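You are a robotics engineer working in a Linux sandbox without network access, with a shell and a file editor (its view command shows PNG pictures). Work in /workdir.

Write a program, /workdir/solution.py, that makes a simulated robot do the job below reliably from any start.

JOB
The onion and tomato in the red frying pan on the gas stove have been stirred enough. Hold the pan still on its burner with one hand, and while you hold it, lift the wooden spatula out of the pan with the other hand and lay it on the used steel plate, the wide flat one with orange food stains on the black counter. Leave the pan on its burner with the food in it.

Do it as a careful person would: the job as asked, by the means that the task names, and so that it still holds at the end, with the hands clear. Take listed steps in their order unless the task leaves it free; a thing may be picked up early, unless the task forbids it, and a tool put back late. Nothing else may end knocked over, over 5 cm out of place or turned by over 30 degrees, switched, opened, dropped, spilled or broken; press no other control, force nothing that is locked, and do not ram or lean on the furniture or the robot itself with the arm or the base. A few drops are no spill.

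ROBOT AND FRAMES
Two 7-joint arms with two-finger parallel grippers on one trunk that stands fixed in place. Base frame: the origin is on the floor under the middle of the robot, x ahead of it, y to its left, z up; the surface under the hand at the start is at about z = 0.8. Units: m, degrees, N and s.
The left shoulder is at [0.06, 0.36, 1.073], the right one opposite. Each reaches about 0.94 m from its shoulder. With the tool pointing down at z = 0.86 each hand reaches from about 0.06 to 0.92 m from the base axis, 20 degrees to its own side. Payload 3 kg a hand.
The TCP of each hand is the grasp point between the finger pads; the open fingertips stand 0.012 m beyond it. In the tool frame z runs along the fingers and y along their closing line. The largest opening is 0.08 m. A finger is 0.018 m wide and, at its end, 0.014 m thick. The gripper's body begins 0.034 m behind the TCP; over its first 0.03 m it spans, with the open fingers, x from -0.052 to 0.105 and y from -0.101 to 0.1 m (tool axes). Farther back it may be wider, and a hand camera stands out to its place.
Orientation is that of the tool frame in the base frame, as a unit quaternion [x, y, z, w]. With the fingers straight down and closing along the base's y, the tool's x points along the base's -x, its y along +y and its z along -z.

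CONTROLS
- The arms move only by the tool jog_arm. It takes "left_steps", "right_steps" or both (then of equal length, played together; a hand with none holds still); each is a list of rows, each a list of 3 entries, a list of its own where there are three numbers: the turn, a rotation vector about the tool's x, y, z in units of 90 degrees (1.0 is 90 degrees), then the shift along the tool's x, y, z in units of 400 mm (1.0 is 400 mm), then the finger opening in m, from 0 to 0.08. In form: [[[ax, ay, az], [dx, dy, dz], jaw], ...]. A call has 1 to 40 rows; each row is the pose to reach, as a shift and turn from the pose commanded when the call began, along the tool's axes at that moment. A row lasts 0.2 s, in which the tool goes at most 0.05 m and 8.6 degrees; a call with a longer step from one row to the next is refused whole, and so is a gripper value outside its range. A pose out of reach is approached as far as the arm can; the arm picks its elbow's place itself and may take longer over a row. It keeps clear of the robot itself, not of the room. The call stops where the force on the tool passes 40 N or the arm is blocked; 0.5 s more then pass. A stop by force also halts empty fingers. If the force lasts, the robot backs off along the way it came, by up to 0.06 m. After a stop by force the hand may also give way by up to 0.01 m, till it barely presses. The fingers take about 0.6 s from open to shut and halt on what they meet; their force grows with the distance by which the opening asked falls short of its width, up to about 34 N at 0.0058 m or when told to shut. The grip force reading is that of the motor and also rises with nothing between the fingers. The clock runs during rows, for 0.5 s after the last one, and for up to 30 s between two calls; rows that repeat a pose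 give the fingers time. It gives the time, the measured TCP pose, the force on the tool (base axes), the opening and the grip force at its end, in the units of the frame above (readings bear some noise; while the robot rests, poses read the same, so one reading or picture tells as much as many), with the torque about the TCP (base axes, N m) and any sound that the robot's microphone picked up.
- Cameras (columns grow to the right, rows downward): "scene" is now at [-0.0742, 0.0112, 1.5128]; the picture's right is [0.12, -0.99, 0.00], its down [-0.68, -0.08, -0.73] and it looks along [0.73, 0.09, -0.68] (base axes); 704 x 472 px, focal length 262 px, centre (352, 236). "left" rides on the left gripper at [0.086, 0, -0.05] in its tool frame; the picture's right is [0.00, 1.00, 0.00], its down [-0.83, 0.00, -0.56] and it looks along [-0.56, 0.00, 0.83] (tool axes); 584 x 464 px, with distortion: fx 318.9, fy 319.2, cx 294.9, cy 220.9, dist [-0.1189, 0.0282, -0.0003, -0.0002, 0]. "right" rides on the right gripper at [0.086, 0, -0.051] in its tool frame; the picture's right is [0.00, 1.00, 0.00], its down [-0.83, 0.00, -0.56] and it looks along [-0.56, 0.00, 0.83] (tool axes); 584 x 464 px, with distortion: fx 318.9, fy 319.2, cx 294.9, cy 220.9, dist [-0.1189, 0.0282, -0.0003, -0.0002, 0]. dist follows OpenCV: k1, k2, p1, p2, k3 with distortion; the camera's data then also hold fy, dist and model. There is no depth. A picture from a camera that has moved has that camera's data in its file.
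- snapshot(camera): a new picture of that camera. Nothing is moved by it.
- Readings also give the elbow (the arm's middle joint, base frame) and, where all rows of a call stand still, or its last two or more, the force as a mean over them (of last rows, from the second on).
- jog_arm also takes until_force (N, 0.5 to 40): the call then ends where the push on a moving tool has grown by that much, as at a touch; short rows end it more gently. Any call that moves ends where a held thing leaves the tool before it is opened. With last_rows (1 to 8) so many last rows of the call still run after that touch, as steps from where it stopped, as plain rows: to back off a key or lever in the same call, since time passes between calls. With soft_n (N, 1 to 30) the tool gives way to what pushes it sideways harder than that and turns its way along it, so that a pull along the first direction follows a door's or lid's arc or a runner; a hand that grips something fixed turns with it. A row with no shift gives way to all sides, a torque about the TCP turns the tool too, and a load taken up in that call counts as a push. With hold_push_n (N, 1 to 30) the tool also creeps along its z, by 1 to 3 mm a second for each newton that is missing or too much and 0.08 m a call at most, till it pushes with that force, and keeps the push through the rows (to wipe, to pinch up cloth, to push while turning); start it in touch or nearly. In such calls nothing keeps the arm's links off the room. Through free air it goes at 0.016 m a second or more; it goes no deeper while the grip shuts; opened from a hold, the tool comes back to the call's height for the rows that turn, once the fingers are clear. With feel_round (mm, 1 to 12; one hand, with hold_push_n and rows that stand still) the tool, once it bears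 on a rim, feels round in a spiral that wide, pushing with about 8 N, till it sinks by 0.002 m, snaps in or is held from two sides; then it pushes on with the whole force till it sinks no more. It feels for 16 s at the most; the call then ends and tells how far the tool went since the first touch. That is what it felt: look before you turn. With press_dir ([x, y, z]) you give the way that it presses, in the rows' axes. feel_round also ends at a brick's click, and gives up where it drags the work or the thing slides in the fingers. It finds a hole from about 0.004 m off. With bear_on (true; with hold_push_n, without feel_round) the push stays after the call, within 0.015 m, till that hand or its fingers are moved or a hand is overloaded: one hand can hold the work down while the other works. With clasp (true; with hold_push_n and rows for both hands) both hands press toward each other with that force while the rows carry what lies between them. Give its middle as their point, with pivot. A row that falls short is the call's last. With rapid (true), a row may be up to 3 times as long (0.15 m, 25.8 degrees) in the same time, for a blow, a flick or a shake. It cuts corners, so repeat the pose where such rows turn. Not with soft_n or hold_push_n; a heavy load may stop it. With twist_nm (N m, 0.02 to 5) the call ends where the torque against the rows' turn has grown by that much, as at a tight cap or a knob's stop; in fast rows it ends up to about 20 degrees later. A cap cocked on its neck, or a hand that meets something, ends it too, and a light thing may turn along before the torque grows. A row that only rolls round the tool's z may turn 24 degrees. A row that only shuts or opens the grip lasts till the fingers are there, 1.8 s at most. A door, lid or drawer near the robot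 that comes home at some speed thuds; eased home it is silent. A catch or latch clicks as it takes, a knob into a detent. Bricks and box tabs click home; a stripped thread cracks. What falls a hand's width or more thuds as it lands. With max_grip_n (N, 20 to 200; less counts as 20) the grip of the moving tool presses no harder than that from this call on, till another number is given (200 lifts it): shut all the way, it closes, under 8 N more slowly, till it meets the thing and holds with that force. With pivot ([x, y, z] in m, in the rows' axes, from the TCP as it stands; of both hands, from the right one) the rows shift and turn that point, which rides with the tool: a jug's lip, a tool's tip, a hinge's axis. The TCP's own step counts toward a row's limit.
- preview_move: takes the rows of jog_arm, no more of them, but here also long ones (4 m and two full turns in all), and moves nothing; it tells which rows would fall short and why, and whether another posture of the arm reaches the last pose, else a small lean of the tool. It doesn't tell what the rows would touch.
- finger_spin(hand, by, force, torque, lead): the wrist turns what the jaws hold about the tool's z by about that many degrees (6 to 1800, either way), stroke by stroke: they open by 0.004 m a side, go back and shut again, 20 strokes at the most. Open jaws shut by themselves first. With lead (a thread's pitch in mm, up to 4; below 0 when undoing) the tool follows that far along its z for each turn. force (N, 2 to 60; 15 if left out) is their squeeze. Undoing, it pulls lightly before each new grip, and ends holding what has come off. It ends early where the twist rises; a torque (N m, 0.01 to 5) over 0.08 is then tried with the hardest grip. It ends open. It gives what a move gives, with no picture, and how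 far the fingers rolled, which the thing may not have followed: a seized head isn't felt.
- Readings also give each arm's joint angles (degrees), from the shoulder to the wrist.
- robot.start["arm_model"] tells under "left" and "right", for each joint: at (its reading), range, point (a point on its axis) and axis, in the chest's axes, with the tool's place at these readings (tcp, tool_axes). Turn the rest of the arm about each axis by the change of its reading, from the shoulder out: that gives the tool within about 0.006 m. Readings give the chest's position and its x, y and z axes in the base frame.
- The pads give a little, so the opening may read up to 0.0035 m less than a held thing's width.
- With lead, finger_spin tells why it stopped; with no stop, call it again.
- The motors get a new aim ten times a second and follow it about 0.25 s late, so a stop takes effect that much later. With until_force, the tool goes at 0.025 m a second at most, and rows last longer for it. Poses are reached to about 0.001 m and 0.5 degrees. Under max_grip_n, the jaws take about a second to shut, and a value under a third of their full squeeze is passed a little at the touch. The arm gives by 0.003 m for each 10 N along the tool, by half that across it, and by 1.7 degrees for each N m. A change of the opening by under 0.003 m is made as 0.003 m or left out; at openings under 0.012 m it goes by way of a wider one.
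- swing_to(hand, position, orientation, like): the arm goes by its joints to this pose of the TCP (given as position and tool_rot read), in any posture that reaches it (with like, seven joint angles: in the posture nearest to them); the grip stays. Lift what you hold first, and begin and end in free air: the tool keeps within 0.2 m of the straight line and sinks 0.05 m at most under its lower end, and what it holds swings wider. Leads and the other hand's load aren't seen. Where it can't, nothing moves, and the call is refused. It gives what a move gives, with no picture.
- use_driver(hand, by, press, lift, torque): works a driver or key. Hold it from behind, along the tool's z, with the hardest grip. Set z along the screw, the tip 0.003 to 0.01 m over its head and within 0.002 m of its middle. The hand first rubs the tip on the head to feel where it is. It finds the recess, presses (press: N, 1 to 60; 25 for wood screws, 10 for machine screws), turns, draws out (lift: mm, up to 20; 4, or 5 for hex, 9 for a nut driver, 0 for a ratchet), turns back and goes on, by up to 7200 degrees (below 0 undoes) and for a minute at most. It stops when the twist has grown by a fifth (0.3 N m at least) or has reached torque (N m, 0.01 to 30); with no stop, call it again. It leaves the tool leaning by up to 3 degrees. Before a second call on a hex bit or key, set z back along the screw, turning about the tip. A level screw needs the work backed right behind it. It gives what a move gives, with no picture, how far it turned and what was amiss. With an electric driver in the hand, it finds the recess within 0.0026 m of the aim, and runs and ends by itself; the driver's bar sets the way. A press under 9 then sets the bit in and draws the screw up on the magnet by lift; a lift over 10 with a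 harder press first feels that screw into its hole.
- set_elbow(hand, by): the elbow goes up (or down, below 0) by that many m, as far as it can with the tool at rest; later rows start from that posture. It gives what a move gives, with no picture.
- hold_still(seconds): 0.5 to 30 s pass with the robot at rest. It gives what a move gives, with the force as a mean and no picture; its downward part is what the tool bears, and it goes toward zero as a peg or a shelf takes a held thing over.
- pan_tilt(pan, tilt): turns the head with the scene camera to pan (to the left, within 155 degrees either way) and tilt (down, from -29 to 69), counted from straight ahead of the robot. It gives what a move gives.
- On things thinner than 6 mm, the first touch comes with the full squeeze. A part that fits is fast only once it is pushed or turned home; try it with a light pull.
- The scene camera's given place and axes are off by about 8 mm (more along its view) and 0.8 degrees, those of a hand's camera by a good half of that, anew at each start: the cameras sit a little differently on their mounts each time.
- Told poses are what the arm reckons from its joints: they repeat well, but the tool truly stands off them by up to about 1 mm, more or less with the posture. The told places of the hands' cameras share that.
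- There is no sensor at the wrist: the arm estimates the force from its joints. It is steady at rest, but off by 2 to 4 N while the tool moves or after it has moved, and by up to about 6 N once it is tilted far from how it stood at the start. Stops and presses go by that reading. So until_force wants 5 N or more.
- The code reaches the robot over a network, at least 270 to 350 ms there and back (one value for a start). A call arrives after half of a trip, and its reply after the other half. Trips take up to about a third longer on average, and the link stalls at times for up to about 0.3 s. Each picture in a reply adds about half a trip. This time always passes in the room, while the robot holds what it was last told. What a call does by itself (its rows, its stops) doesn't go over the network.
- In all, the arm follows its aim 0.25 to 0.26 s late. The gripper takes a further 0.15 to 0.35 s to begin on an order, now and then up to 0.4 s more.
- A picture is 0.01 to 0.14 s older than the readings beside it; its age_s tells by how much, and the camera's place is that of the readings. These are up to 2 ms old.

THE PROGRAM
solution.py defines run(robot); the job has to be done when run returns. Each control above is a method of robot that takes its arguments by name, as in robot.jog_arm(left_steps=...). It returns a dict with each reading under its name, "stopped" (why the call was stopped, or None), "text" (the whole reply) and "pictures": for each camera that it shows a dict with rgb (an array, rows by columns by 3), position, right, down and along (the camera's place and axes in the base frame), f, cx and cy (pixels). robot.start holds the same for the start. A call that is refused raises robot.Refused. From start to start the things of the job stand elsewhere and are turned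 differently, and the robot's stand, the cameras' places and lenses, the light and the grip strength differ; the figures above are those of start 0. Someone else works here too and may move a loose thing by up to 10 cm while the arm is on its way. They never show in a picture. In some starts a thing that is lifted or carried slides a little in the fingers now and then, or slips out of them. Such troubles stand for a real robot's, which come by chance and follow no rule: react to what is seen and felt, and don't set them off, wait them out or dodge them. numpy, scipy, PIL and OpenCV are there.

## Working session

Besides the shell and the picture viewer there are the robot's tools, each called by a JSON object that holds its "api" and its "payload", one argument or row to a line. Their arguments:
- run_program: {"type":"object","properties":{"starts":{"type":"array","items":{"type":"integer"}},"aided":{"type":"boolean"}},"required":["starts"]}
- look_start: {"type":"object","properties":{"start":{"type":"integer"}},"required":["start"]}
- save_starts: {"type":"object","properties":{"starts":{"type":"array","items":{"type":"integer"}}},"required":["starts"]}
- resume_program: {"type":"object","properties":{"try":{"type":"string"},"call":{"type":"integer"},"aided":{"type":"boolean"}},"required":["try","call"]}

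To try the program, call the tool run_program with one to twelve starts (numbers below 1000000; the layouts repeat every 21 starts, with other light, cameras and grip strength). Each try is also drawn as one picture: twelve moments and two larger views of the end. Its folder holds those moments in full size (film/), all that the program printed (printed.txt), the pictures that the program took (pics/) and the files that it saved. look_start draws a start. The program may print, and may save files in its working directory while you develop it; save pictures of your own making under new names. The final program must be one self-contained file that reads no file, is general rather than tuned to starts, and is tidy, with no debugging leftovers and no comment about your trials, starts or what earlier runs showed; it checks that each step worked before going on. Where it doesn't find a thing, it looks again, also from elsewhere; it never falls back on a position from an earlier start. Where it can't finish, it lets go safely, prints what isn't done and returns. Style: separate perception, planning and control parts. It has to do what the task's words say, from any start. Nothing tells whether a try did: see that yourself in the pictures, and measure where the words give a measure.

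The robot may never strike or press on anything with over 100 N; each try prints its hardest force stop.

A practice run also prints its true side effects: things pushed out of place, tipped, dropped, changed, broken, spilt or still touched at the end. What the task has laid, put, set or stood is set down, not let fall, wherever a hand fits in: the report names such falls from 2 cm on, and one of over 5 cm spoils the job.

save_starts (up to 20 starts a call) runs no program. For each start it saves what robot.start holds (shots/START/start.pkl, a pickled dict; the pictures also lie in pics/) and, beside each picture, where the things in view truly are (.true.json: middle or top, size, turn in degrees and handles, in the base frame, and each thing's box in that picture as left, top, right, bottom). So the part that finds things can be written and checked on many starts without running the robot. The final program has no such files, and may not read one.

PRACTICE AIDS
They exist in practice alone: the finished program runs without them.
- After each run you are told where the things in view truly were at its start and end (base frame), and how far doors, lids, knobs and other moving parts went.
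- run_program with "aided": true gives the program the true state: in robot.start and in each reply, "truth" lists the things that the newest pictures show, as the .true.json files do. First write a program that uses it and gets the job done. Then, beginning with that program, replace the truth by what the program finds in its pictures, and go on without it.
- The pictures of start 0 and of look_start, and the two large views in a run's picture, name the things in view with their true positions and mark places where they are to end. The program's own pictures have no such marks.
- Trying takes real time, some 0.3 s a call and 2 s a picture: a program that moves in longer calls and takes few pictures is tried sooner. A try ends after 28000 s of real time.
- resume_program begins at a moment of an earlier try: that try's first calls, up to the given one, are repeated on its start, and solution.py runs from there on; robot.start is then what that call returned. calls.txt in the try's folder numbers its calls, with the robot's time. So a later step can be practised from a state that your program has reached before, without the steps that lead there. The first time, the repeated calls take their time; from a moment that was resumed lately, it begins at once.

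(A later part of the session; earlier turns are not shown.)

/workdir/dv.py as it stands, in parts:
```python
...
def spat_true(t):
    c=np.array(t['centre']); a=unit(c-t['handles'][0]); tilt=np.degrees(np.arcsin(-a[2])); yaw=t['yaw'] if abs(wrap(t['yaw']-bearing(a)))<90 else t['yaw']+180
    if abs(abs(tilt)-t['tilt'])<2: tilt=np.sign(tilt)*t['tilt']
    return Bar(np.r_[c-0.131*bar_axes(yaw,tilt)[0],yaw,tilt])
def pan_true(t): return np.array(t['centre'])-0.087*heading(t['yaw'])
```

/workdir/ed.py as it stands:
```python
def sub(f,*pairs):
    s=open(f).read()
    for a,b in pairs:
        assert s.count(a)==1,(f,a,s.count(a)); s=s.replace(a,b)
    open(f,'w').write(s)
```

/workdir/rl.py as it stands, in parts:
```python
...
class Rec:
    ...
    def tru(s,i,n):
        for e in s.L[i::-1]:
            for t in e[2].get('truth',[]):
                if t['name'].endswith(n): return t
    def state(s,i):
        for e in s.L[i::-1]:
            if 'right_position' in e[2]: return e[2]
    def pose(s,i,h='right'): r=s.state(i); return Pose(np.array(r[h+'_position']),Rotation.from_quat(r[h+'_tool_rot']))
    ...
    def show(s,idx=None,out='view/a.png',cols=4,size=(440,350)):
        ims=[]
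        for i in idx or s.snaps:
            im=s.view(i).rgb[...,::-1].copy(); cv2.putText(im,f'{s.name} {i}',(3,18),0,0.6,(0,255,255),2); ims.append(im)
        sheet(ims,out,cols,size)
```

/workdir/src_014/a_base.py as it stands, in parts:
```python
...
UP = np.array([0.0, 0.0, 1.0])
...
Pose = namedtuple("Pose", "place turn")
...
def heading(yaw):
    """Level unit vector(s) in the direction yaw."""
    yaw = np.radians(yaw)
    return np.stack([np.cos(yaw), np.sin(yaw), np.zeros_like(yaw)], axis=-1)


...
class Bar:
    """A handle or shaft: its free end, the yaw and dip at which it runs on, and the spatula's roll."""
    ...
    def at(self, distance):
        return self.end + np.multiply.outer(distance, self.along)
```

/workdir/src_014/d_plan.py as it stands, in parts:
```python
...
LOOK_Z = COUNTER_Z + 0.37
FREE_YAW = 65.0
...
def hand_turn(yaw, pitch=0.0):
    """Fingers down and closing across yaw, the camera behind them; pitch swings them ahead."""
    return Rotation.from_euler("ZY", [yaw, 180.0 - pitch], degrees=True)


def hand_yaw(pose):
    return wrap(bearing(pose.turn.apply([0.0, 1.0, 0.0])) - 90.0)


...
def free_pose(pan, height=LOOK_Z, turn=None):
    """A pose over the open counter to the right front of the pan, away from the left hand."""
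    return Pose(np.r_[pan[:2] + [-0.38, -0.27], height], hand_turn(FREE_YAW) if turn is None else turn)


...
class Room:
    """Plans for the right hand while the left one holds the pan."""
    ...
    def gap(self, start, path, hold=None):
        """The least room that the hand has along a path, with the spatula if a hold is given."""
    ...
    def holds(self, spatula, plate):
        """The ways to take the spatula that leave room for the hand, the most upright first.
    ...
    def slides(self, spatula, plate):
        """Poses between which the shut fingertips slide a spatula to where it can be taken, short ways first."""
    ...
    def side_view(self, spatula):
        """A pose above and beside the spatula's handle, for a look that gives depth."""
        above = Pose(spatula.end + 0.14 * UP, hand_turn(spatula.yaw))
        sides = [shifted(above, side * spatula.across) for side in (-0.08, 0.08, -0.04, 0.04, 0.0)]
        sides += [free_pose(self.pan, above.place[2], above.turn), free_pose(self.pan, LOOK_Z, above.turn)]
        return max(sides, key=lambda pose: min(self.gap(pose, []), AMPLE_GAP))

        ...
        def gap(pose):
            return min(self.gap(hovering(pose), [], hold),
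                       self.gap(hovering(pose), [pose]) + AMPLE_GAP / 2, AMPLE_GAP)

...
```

View /workdir/runs/014_start214/film.png

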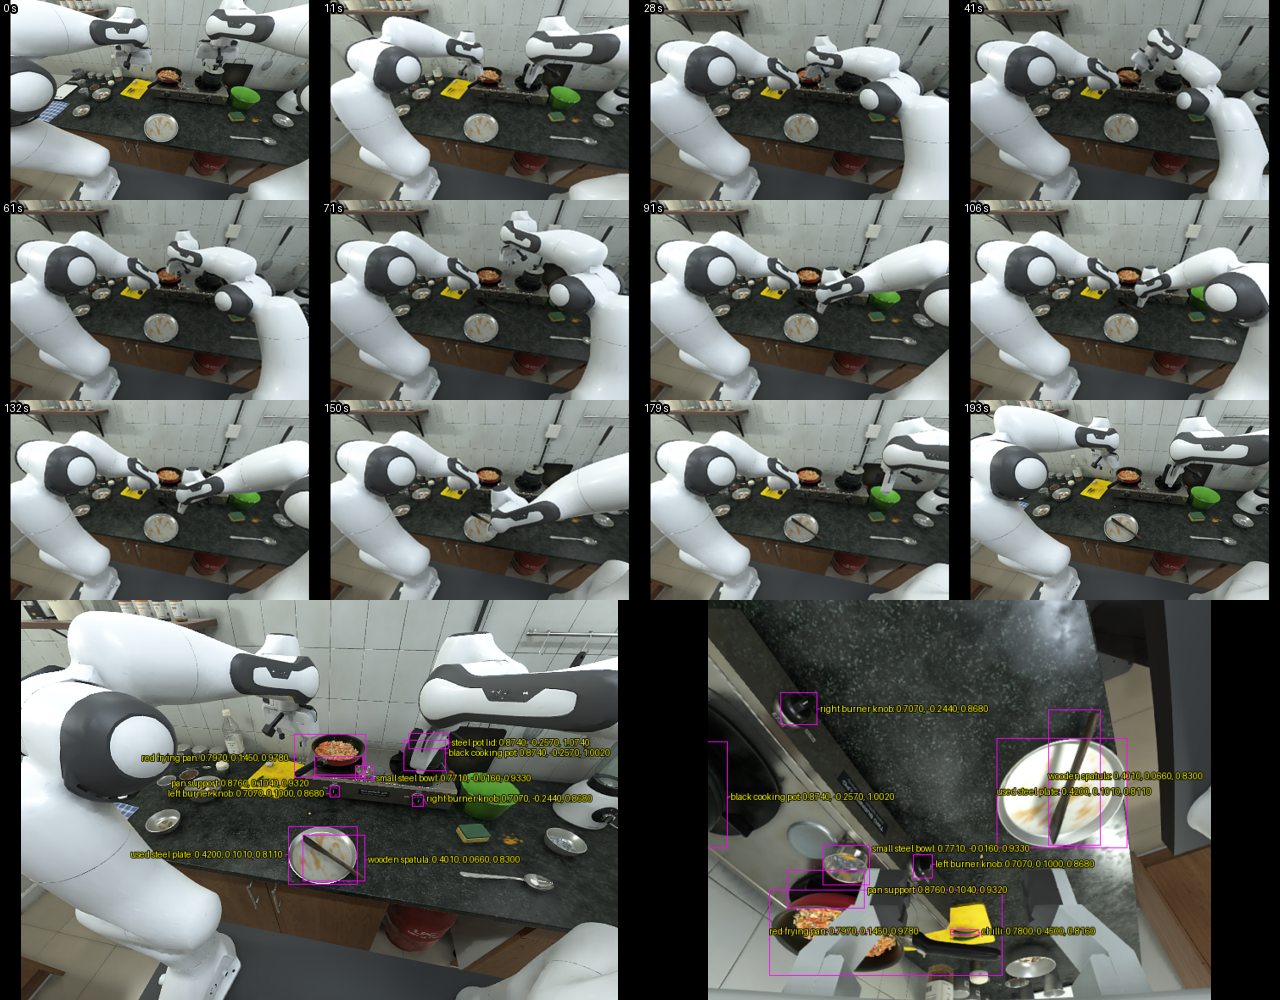

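```bash
cd /workdir && python - <<'E'
from ed import sub
sub('src/d_plan.py',
('''        """A pose above and beside the spatula's handle, for a look that gives depth."""
''','''        """A pose that looks at the spatula's handle from the side, for depth; from farther off if room is short."""
'''),
('''        sides += [free_pose(self.pan, above.place[2], above.turn), free_pose(self.pan, LOOK_Z, above.turn)]
''','''        sides += [Pose(spatula.at(0.08) - 0.17 * heading(yaw) + 0.25 * UP, hand_turn(yaw))
                  for yaw in (FREE_YAW, 30.0, 100.0)]
'''))
E
cat > t33.py <<'E'
from rl import *
for n in (110,113,114,116,119,121,123,201,23):
    r=Rec('014_start%d'%n); i=[i for i in r.snaps if i>24][0]; pan=pan_true(r.tru(3,'pan')); pan[2]=0.993
    b=spat_true(r.tru(r.snaps[-1] if n in(113,) else i,'spatula')); b=Bar(np.r_[b.params[:5],0]); plate=np.r_[r.tru(3,'plate')['centre'][:2],0.821]
    st=r.state(i); R=Room(pan,Bar(np.r_[pan-0.291*heading(-25.)+0.01*UP,-25,5]),r.pose(i,'left'),np.array(st['left_elbow']))
    s=R.side_view(b); sl=next(R.slides(b,plate),None)
    print(n,b.end-pan*[1,1,0],round(b.yaw),'side',s.place-pan*[1,1,0],round(hand_yaw(s)),round(R.gap(s,[]),3),'hold',next(R.holds(b,plate),None),'slide',None if sl is None else (sl[0].place-pan*[1,1,0],sl[1].place-sl[0].place,round(hand_yaw(sl[1]))))
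E
python t33.py; timeout 300 python mock.py | tail -3; awk 'length>120{print FILENAME": "FNR}' src/*.py
python -c "
from rl import *
r=Rec('014_start110'); r.show([i for i in r.snaps if i>24][:8])"
```

```text
110 [-0.166 -0.191  0.804] 98 side [-0.324 -0.197  1.054] 30 0.068 hold None slide None
113 [-0.162 -0.21   0.804] 96 side [-0.318 -0.215  1.054] 30 0.062 hold None slide None
114 [-0.257 -0.127  0.804] -165 side [-0.268 -0.089  0.944] -165 0.027 hold Hold(station=0.03, height=np.float64(0.009000000000000008), lean=np.float64(0.0)) slide (array([-0.282, -0.135,  0.82 ]), array([0.06, 0.  , 0.  ]), 0)
116 [-0.283 -0.171  0.804] 81 side [-0.362 -0.158  0.944] 81 0.075 hold Hold(station=0.03, height=np.float64(0.009000000000000008), lean=np.float64(0.0)) slide (array([-0.275, -0.141,  0.82 ]), array([0.  , 0.06, 0.  ]), 0)
119 [-0.166 -0.152  0.804] 103 side [-0.332 -0.159  1.054] 30 0.076 hold None slide None
121 [-0.202 -0.204  0.804] 104 side [-0.369 -0.212  1.054] 30 0.113 hold None slide (array([-0.22 , -0.117,  0.82 ]), array([-0.052,  0.03 ,  0.   ]), 0)
123 [-0.19  -0.06   0.826] 163 side [-0.201 -0.098  0.966] 163 0.033 hold Hold(station=0.095, height=np.float64(6.456307149638185e-05), lean=np.float64(4.896707230775968)) slide None
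201 [-0.247 -0.027  0.804] 144 side [-0.294 -0.092  0.944] 144 0.036 hold Hold(station=0.03, height=np.float64(0.010252557908640547), lean=np.float64(8.0)) slide (array([-0.364,  0.061,  0.82 ]), array([-0.052,  0.03 ,  0.   ]), 0)
23 [-0.23   0.065  0.804] -163 side [-0.378 -0.112  1.054] 65 0.096 hold Hold(station=0.12, height=np.float64(0.011480736202353015), lean=np.float64(-16.0)) slide (array([-0.369,  0.021,  0.82 ]), array([0.  , 0.06, 0.  ]), 0)
18 t 59 calls 22 prev 2 cpu 0.1 short 0 gap 0.03 plate [-0.335 -0.075] [('grip', [0.03, 0.0]), ('lay', 60)] []
19 t 59 calls 22 prev 2 cpu 0.2 short 0 gap 0.03 plate [-0.469 -0.234] [('grip', [0.03, 0.0]), ('lay', 60)] []
20 t 59 calls 22 prev 2 cpu 0.2 short 0 gap 0.03 plate [-0.426 -0.269] [('grip', [0.03, 0.0]), ('lay', 60)] []
```

View /workdir/view/a.png

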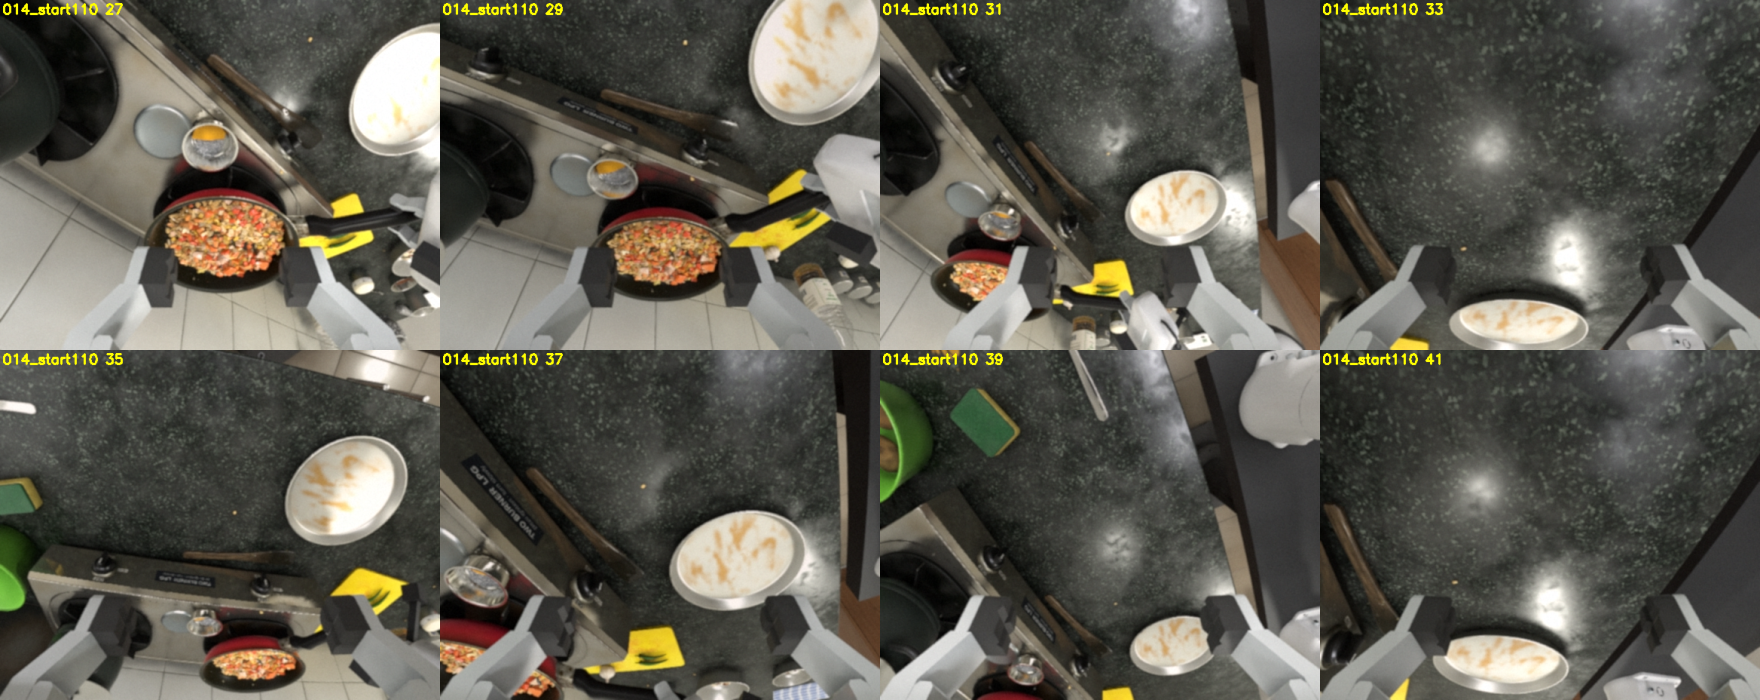

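```bash
cd /workdir && ls && wc -l src/*.py && diff -rq src src_014; diff -rq src src_011
```

```text
aided.py
ctl.py
dev.py
dv.py
ed.py
exp1.py
good_012.py
lg.py
mock.py
mock2.py
mounts.pkl
old
pics
rl.py
runs
sfm.py
sheet.py
shim.py
shim_drop.py
shim_resume.py
shots
solution.py
src
src_008
src_009
src_010
src_011
src_014
start0
t1.py
t10.py
t11.py
t12.py
t2.py
t20.py
t21.py
t22.py
t23.py
t24.py
t25.py
t26.py
t27.py
t28.py
t29.py
t3.py
t30.py
t31.py
t32.py
t33.py
t4.py
t5.py
t6.py
t7.py
t8.py
t9.py
tr.py
view
  101 src/a_base.py
  161 src/b_view.py
  188 src/c_find.py
  272 src/d_plan.py
   89 src/e_control.py
  299 src/f_job.py
 1110 total
Files src/d_plan.py and src_014/d_plan.py differ
Files src/a_base.py and src_011/a_base.py differ
Files src/d_plan.py and src_011/d_plan.py differ
Files src/e_control.py and src_011/e_control.py differ
Files src/f_job.py and src_011/f_job.py differ
```

```bash
cd /workdir && cat src/a_base.py src/b_view.py
```

```text
"""Hold the frying pan by its handle and move the wooden spatula to the used plate.

Perception fits outline models of the things to the pictures, planning turns the
results into hand poses, control moves the arms, and the job checks every step.
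The left hand holds the pan and the right hand carries the spatula.
Lengths are in metres, angles in degrees, places in the base frame.
"""
from collections import namedtuple
from itertools import combinations, product

import cv2
import numpy as np
from scipy.spatial.transform import Rotation

UP = np.array([0.0, 0.0, 1.0])
COUNTER_Z = 0.8

# Sizes of the things; their places always come from the pictures.
PAN_RADIUS = 0.119
PAN_DEPTH = 0.047
PAN_HANDLE_REACH = 0.291
PLATE_RADIUS = 0.121
PLATE_RIM_Z = COUNTER_Z + 0.021
PLATE_FLOOR_RADIUS = 0.095
PLATE_FLOOR_Z = COUNTER_Z + 0.0045
SPATULA_LENGTH = 0.262
SPATULA_THICKNESS = 0.008

# The furniture, measured from the middle of the pan's rim.
COUNTER_FRONT = 0.6
STOVE_FRONT = 0.15
STOVE_TOP = -0.075

# A bar's outline: half widths at distances from its free end, and half its thickness.
Shape = namedtuple("Shape", "stations half_widths half_thickness")
PAN_HANDLE = Shape((0.008, 0.025, 0.07, 0.12), (0.0135, 0.0155, 0.0145, 0.0135), 0.010)
SPATULA = Shape((0.008, 0.05, 0.08, 0.13, 0.15, 0.19),
                (0.0099, 0.0099, 0.0094, 0.0095, 0.0109, 0.0166), SPATULA_THICKNESS / 2)

# A hand's TCP and the rotation of its tool frame.
Pose = namedtuple("Pose", "place turn")
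# How a bar sits in the fingers: the TCP's distance from the bar's end, its height over
# the bar's axis, and the angle by which the bar dips when the fingers point down.
Hold = namedtuple("Hold", "station height lean")


class Failure(Exception):
    """A step of the job could not be done."""


def heading(yaw):
    """Level unit vector(s) in the direction yaw."""
    yaw = np.radians(yaw)
    return np.stack([np.cos(yaw), np.sin(yaw), np.zeros_like(yaw)], axis=-1)


def bearing(vector):
    return np.degrees(np.arctan2(vector[..., 1], vector[..., 0]))


def wrap(angle):
    return (angle + 180.0) % 360.0 - 180.0


def unit(vector):
    return vector / np.linalg.norm(vector, axis=-1, keepdims=True)


def dot(a, b):
    return np.sum(a * b, axis=-1, keepdims=True)


def level_distance(a, b):
    return np.linalg.norm(a[..., :2] - b[..., :2], axis=-1)


def ring(count):
    return heading(np.arange(count) * 360.0 / count)


def bar_axes(yaw, dip, roll=0.0):
    """Axes along, across and square to a bar that runs toward yaw, sinks by dip and is turned by roll."""
    dip, roll = np.radians(dip)[..., None], np.radians(roll)[..., None]
    ahead, left = heading(yaw), heading(yaw + 90.0)
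    above = ahead * np.sin(dip) + UP * np.cos(dip)
    return (ahead * np.cos(dip) - UP * np.sin(dip), left * np.cos(roll) + above * np.sin(roll),
            above * np.cos(roll) - left * np.sin(roll))


class Bar:
    """A handle or shaft: its free end, the yaw and dip at which it runs on, and the spatula's roll."""

    def __init__(self, params):
        self.params = np.array(params, float)
        self.end, self.yaw, self.dip = self.params[:3], wrap(self.params[3]), self.params[4]
        self.along, self.across, self.normal = bar_axes(self.yaw, self.dip)

    def at(self, distance):
        return self.end + np.multiply.outer(distance, self.along)


# ------------------------------------------------------------------ perception

class View:
    """One picture with its camera model and the feature images that the fits use."""

    def __init__(self, picture, mount_error=(0.0, 0.0, 0.0, 0.0), usual_level=np.inf):
        """mount_error: the camera's shift along its own axes and its roll in degrees.

        usual_level: the camera's dark level, for when something bright fills the picture.
        """
        u, _, vt = np.linalg.svd(np.array([picture[k] for k in ("right", "down", "along")]).T)
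        told_axes = u @ vt
        self.origin = np.asarray(picture["position"]) + told_axes @ mount_error[:3]
        self.axes = told_axes @ Rotation.from_euler("z", mount_error[3], degrees=True).as_matrix()
        self.focal = np.array([picture["f"], picture.get("fy", picture["f"])], np.float32)
        self.centre = np.array([picture["cx"], picture["cy"]], np.float32)
        self.dist = np.asarray(picture.get("dist", np.zeros(5)), np.float32)

        colour = cv2.GaussianBlur(picture["rgb"].astype(np.float32), (0, 0), 0.8)
        colour *= 60.0 / min(dark_level(colour), 1.15 * usual_level)
        log = np.log(colour + 10.0)
        red, blue = log[..., 0] - log[..., 1], log[..., 2] - log[..., 1]
        self.light = np.log(colour.mean(axis=2) + 10.0)
        self.redness = red - np.median(red)
        self.yellowness = np.median(blue) - blue
        bright = ramp(self.light, 4.6, 4.9)
        self.food = bright * ramp(self.redness, 0.15, 0.25) * ramp(self.yellowness, 1.1, 0.8)
        self.stain = bright * ramp(self.redness, 0.06, 0.1) * ramp(self.yellowness, 0.06, 0.12)
        self.steel = ramp(self.light, 4.3, 4.7) * ramp(np.hypot(self.redness, self.yellowness), 0.25, 0.15)
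        self.wood = (ramp(self.redness, 0.05, 0.12) * ramp(self.redness, 0.30, 0.21)
                     * ramp(self.yellowness, 0.02, 0.09) * ramp(self.yellowness, 0.34, 0.24)
                     * ramp(self.light, 3.85, 4.2) * ramp(self.light, 5.15, 4.85))
        self.layers = np.dstack([self.light, self.redness, self.yellowness, self.wood]).astype(np.float32)

    def pixels(self, local):
        """Pixels of points given in the camera's axes; far outside where they are not in view."""
        depth = np.maximum(local[..., 2], 1e-4)
        x, y = local[..., 0] / depth, local[..., 1] / depth
        r2 = np.minimum(x * x + y * y, 4.0)
        k1, k2, p1, p2, k3 = self.dist
        radial = 1 + r2 * (k1 + r2 * (k2 + r2 * k3))
        bent = np.stack([x * radial + 2 * p1 * x * y + p2 * (r2 + 2 * x * x),
                         y * radial + 2 * p2 * x * y + p1 * (r2 + 2 * y * y)], axis=-1)
        bent[r2 >= 4.0] = 9.0
        return (bent * self.focal + self.centre).astype(np.float32)

    def project(self, points):
        return self.pixels((points - self.origin).astype(np.float32) @ self.axes.astype(np.float32))

    def rays(self, pixels):
        matrix = np.array([[self.focal[0], 0, self.centre[0]], [0, self.focal[1], self.centre[1]], [0, 0, 1]])
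        flat = cv2.undistortPoints(np.asarray(pixels, float).reshape(-1, 1, 2), matrix, self.dist)[:, 0]
        return np.c_[flat, np.ones(len(flat))] @ self.axes.T

    def on_level(self, pixels, height):
        """Where the pixels' rays come down to the given height(s)."""
        rays = self.rays(pixels)
        return self.origin + rays * ((height - self.origin[2]) / np.minimum(rays[:, 2], -1e-3))[:, None]

    def pixel_size(self, points):
        return np.linalg.norm(points - self.origin, axis=-1, keepdims=True) / self.focal[0]

    def sample(self, image, points):
        return read_pixels(image, self.project(points))

    def share(self, image, points):
        """The mean of a feature image over each row of points."""
        return np.nan_to_num(self.sample(image, points)).mean(axis=1)

    def across_edge(self, points, outward, gap):
        """The layers just inside and just outside an outline, at least 1.5 pixels off it."""
        step = outward * np.maximum(gap, 1.5 * self.pixel_size(points))
        return self.sample(self.layers, points - step), self.sample(self.layers, points + step)


def dark_level(rgb):
    """The brightness of the dark counter, by which all other brightness is judged."""
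    return np.percentile(rgb.mean(axis=2), 30)


def ramp(values, zero, one):
    return np.clip((values - zero) / (one - zero), 0.0, 1.0)


def read_pixels(image, pixels):
    """Interpolated image values, NaN outside the picture."""
    rows = pixels.reshape(pixels.shape[0], -1, 2)
    values = cv2.remap(image, rows, None, cv2.INTER_LINEAR,
                       borderMode=cv2.BORDER_CONSTANT, borderValue=(np.nan,) * 4)
    return values.reshape(pixels.shape[:-1] + image.shape[2:])


def votes(contrast, scale):
    """Contrasts as bounded votes, so that no single strong edge rules a fit."""
    return np.nan_to_num(contrast / (np.abs(contrast) + scale))


def climb(score, guess, spread, rounds=14, crowd=160):
    """Cross-entropy search for the parameters with the highest score near a guess."""
    rng = np.random.default_rng(0)
    best = mean = np.array(guess, float)
    cover = np.diag(np.square(spread))
    for _ in range(rounds):
        tries = mean + rng.standard_normal((crowd, len(mean))) @ np.linalg.cholesky(cover).T
        tries[0], tries[1] = best, mean
        scores = score(tries)
        elite = tries[np.argsort(-scores)[:crowd // 8]]
        cover = 0.25 * cover + 0.75 * (elite - mean).T @ (elite - mean) / len(elite)
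        best, mean = elite[0], elite.mean(axis=0)
    return best, float(scores.max())


def coarse_to_fine(coarse, fine, guesses, spread):
    """Climbs a blunt score from every guess, and a sharp one from the best results."""
    rough = sorted((climb(coarse, guess, spread, rounds=10) for guess in guesses), key=lambda fit: -fit[1])
    return [climb(fine, guess, 0.6 * np.array(spread)) for guess, _ in rough[:4]]


def best_apart(candidates, scores, gaps, count):
    """The best candidates that differ from each other by more than gaps in some parameter."""
    chosen = []
    scores = np.array(scores, float)
    while len(chosen) < count and len(scores) and np.isfinite(scores.max()):
        chosen.append(candidates[np.argmax(scores)])
        scores[np.all(np.abs(candidates - chosen[-1]) <= gaps, axis=1)] = -np.inf
    return chosen


def in_chunks(score, candidates, size=4000):
    return np.concatenate([score(candidates[k:k + size]) for k in range(0, len(candidates), size)])


def best_fit(fits, least_match):
    """The parameters of the best of some (parameters, match) pairs, or None if it is too weak."""
    params, match = max(fits, key=lambda fit: fit[1], default=(None, least_match))
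    return params if match > least_match else None


def calibrate_hand_camera(picture, pose, opening):
    """The camera's mount error, from the borders between the dark pads and the light fingers, or None."""
    view = View(picture)
    border = np.vstack([np.linspace([0.0085, 0, 0.0105], [0.0085, 0, -0.004], 14),
                        np.linspace([0.0075, 0, -0.0045], [-0.0085, 0, -0.0045], 14)])

    def match(errors, gap):
        contrast = 0.0
        roll = Rotation.from_euler("z", errors[:, 3:], degrees=True).as_matrix()
        for sign in (1, -1):
            across = np.array([0, opening / 2 + 0.0097 + sign * gap, 0])
            points = pose.place + pose.turn.apply(np.vstack([border + across, border - across]))
            local = ((points - view.origin) @ view.axes - errors[:, None, :3]) @ roll
            contrast = contrast + sign * read_pixels(view.light, view.pixels(local))
        return votes(contrast, 0.4).mean(axis=1)

    side, depth = np.arange(-0.012, 0.0121, 0.001), np.arange(-0.02, 0.0201, 0.002)
    grid = np.stack(np.meshgrid(side, side, depth, [0.0]), axis=-1).reshape(-1, 4)
    fits = [climb(lambda errors: match(errors, 0.0006), guess, [0.001, 0.001, 0.002, 0.4])
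            for guess in best_apart(grid, match(grid, 0.0015), 0.003, 3)]
    return best_fit(fits, 0.5)
```

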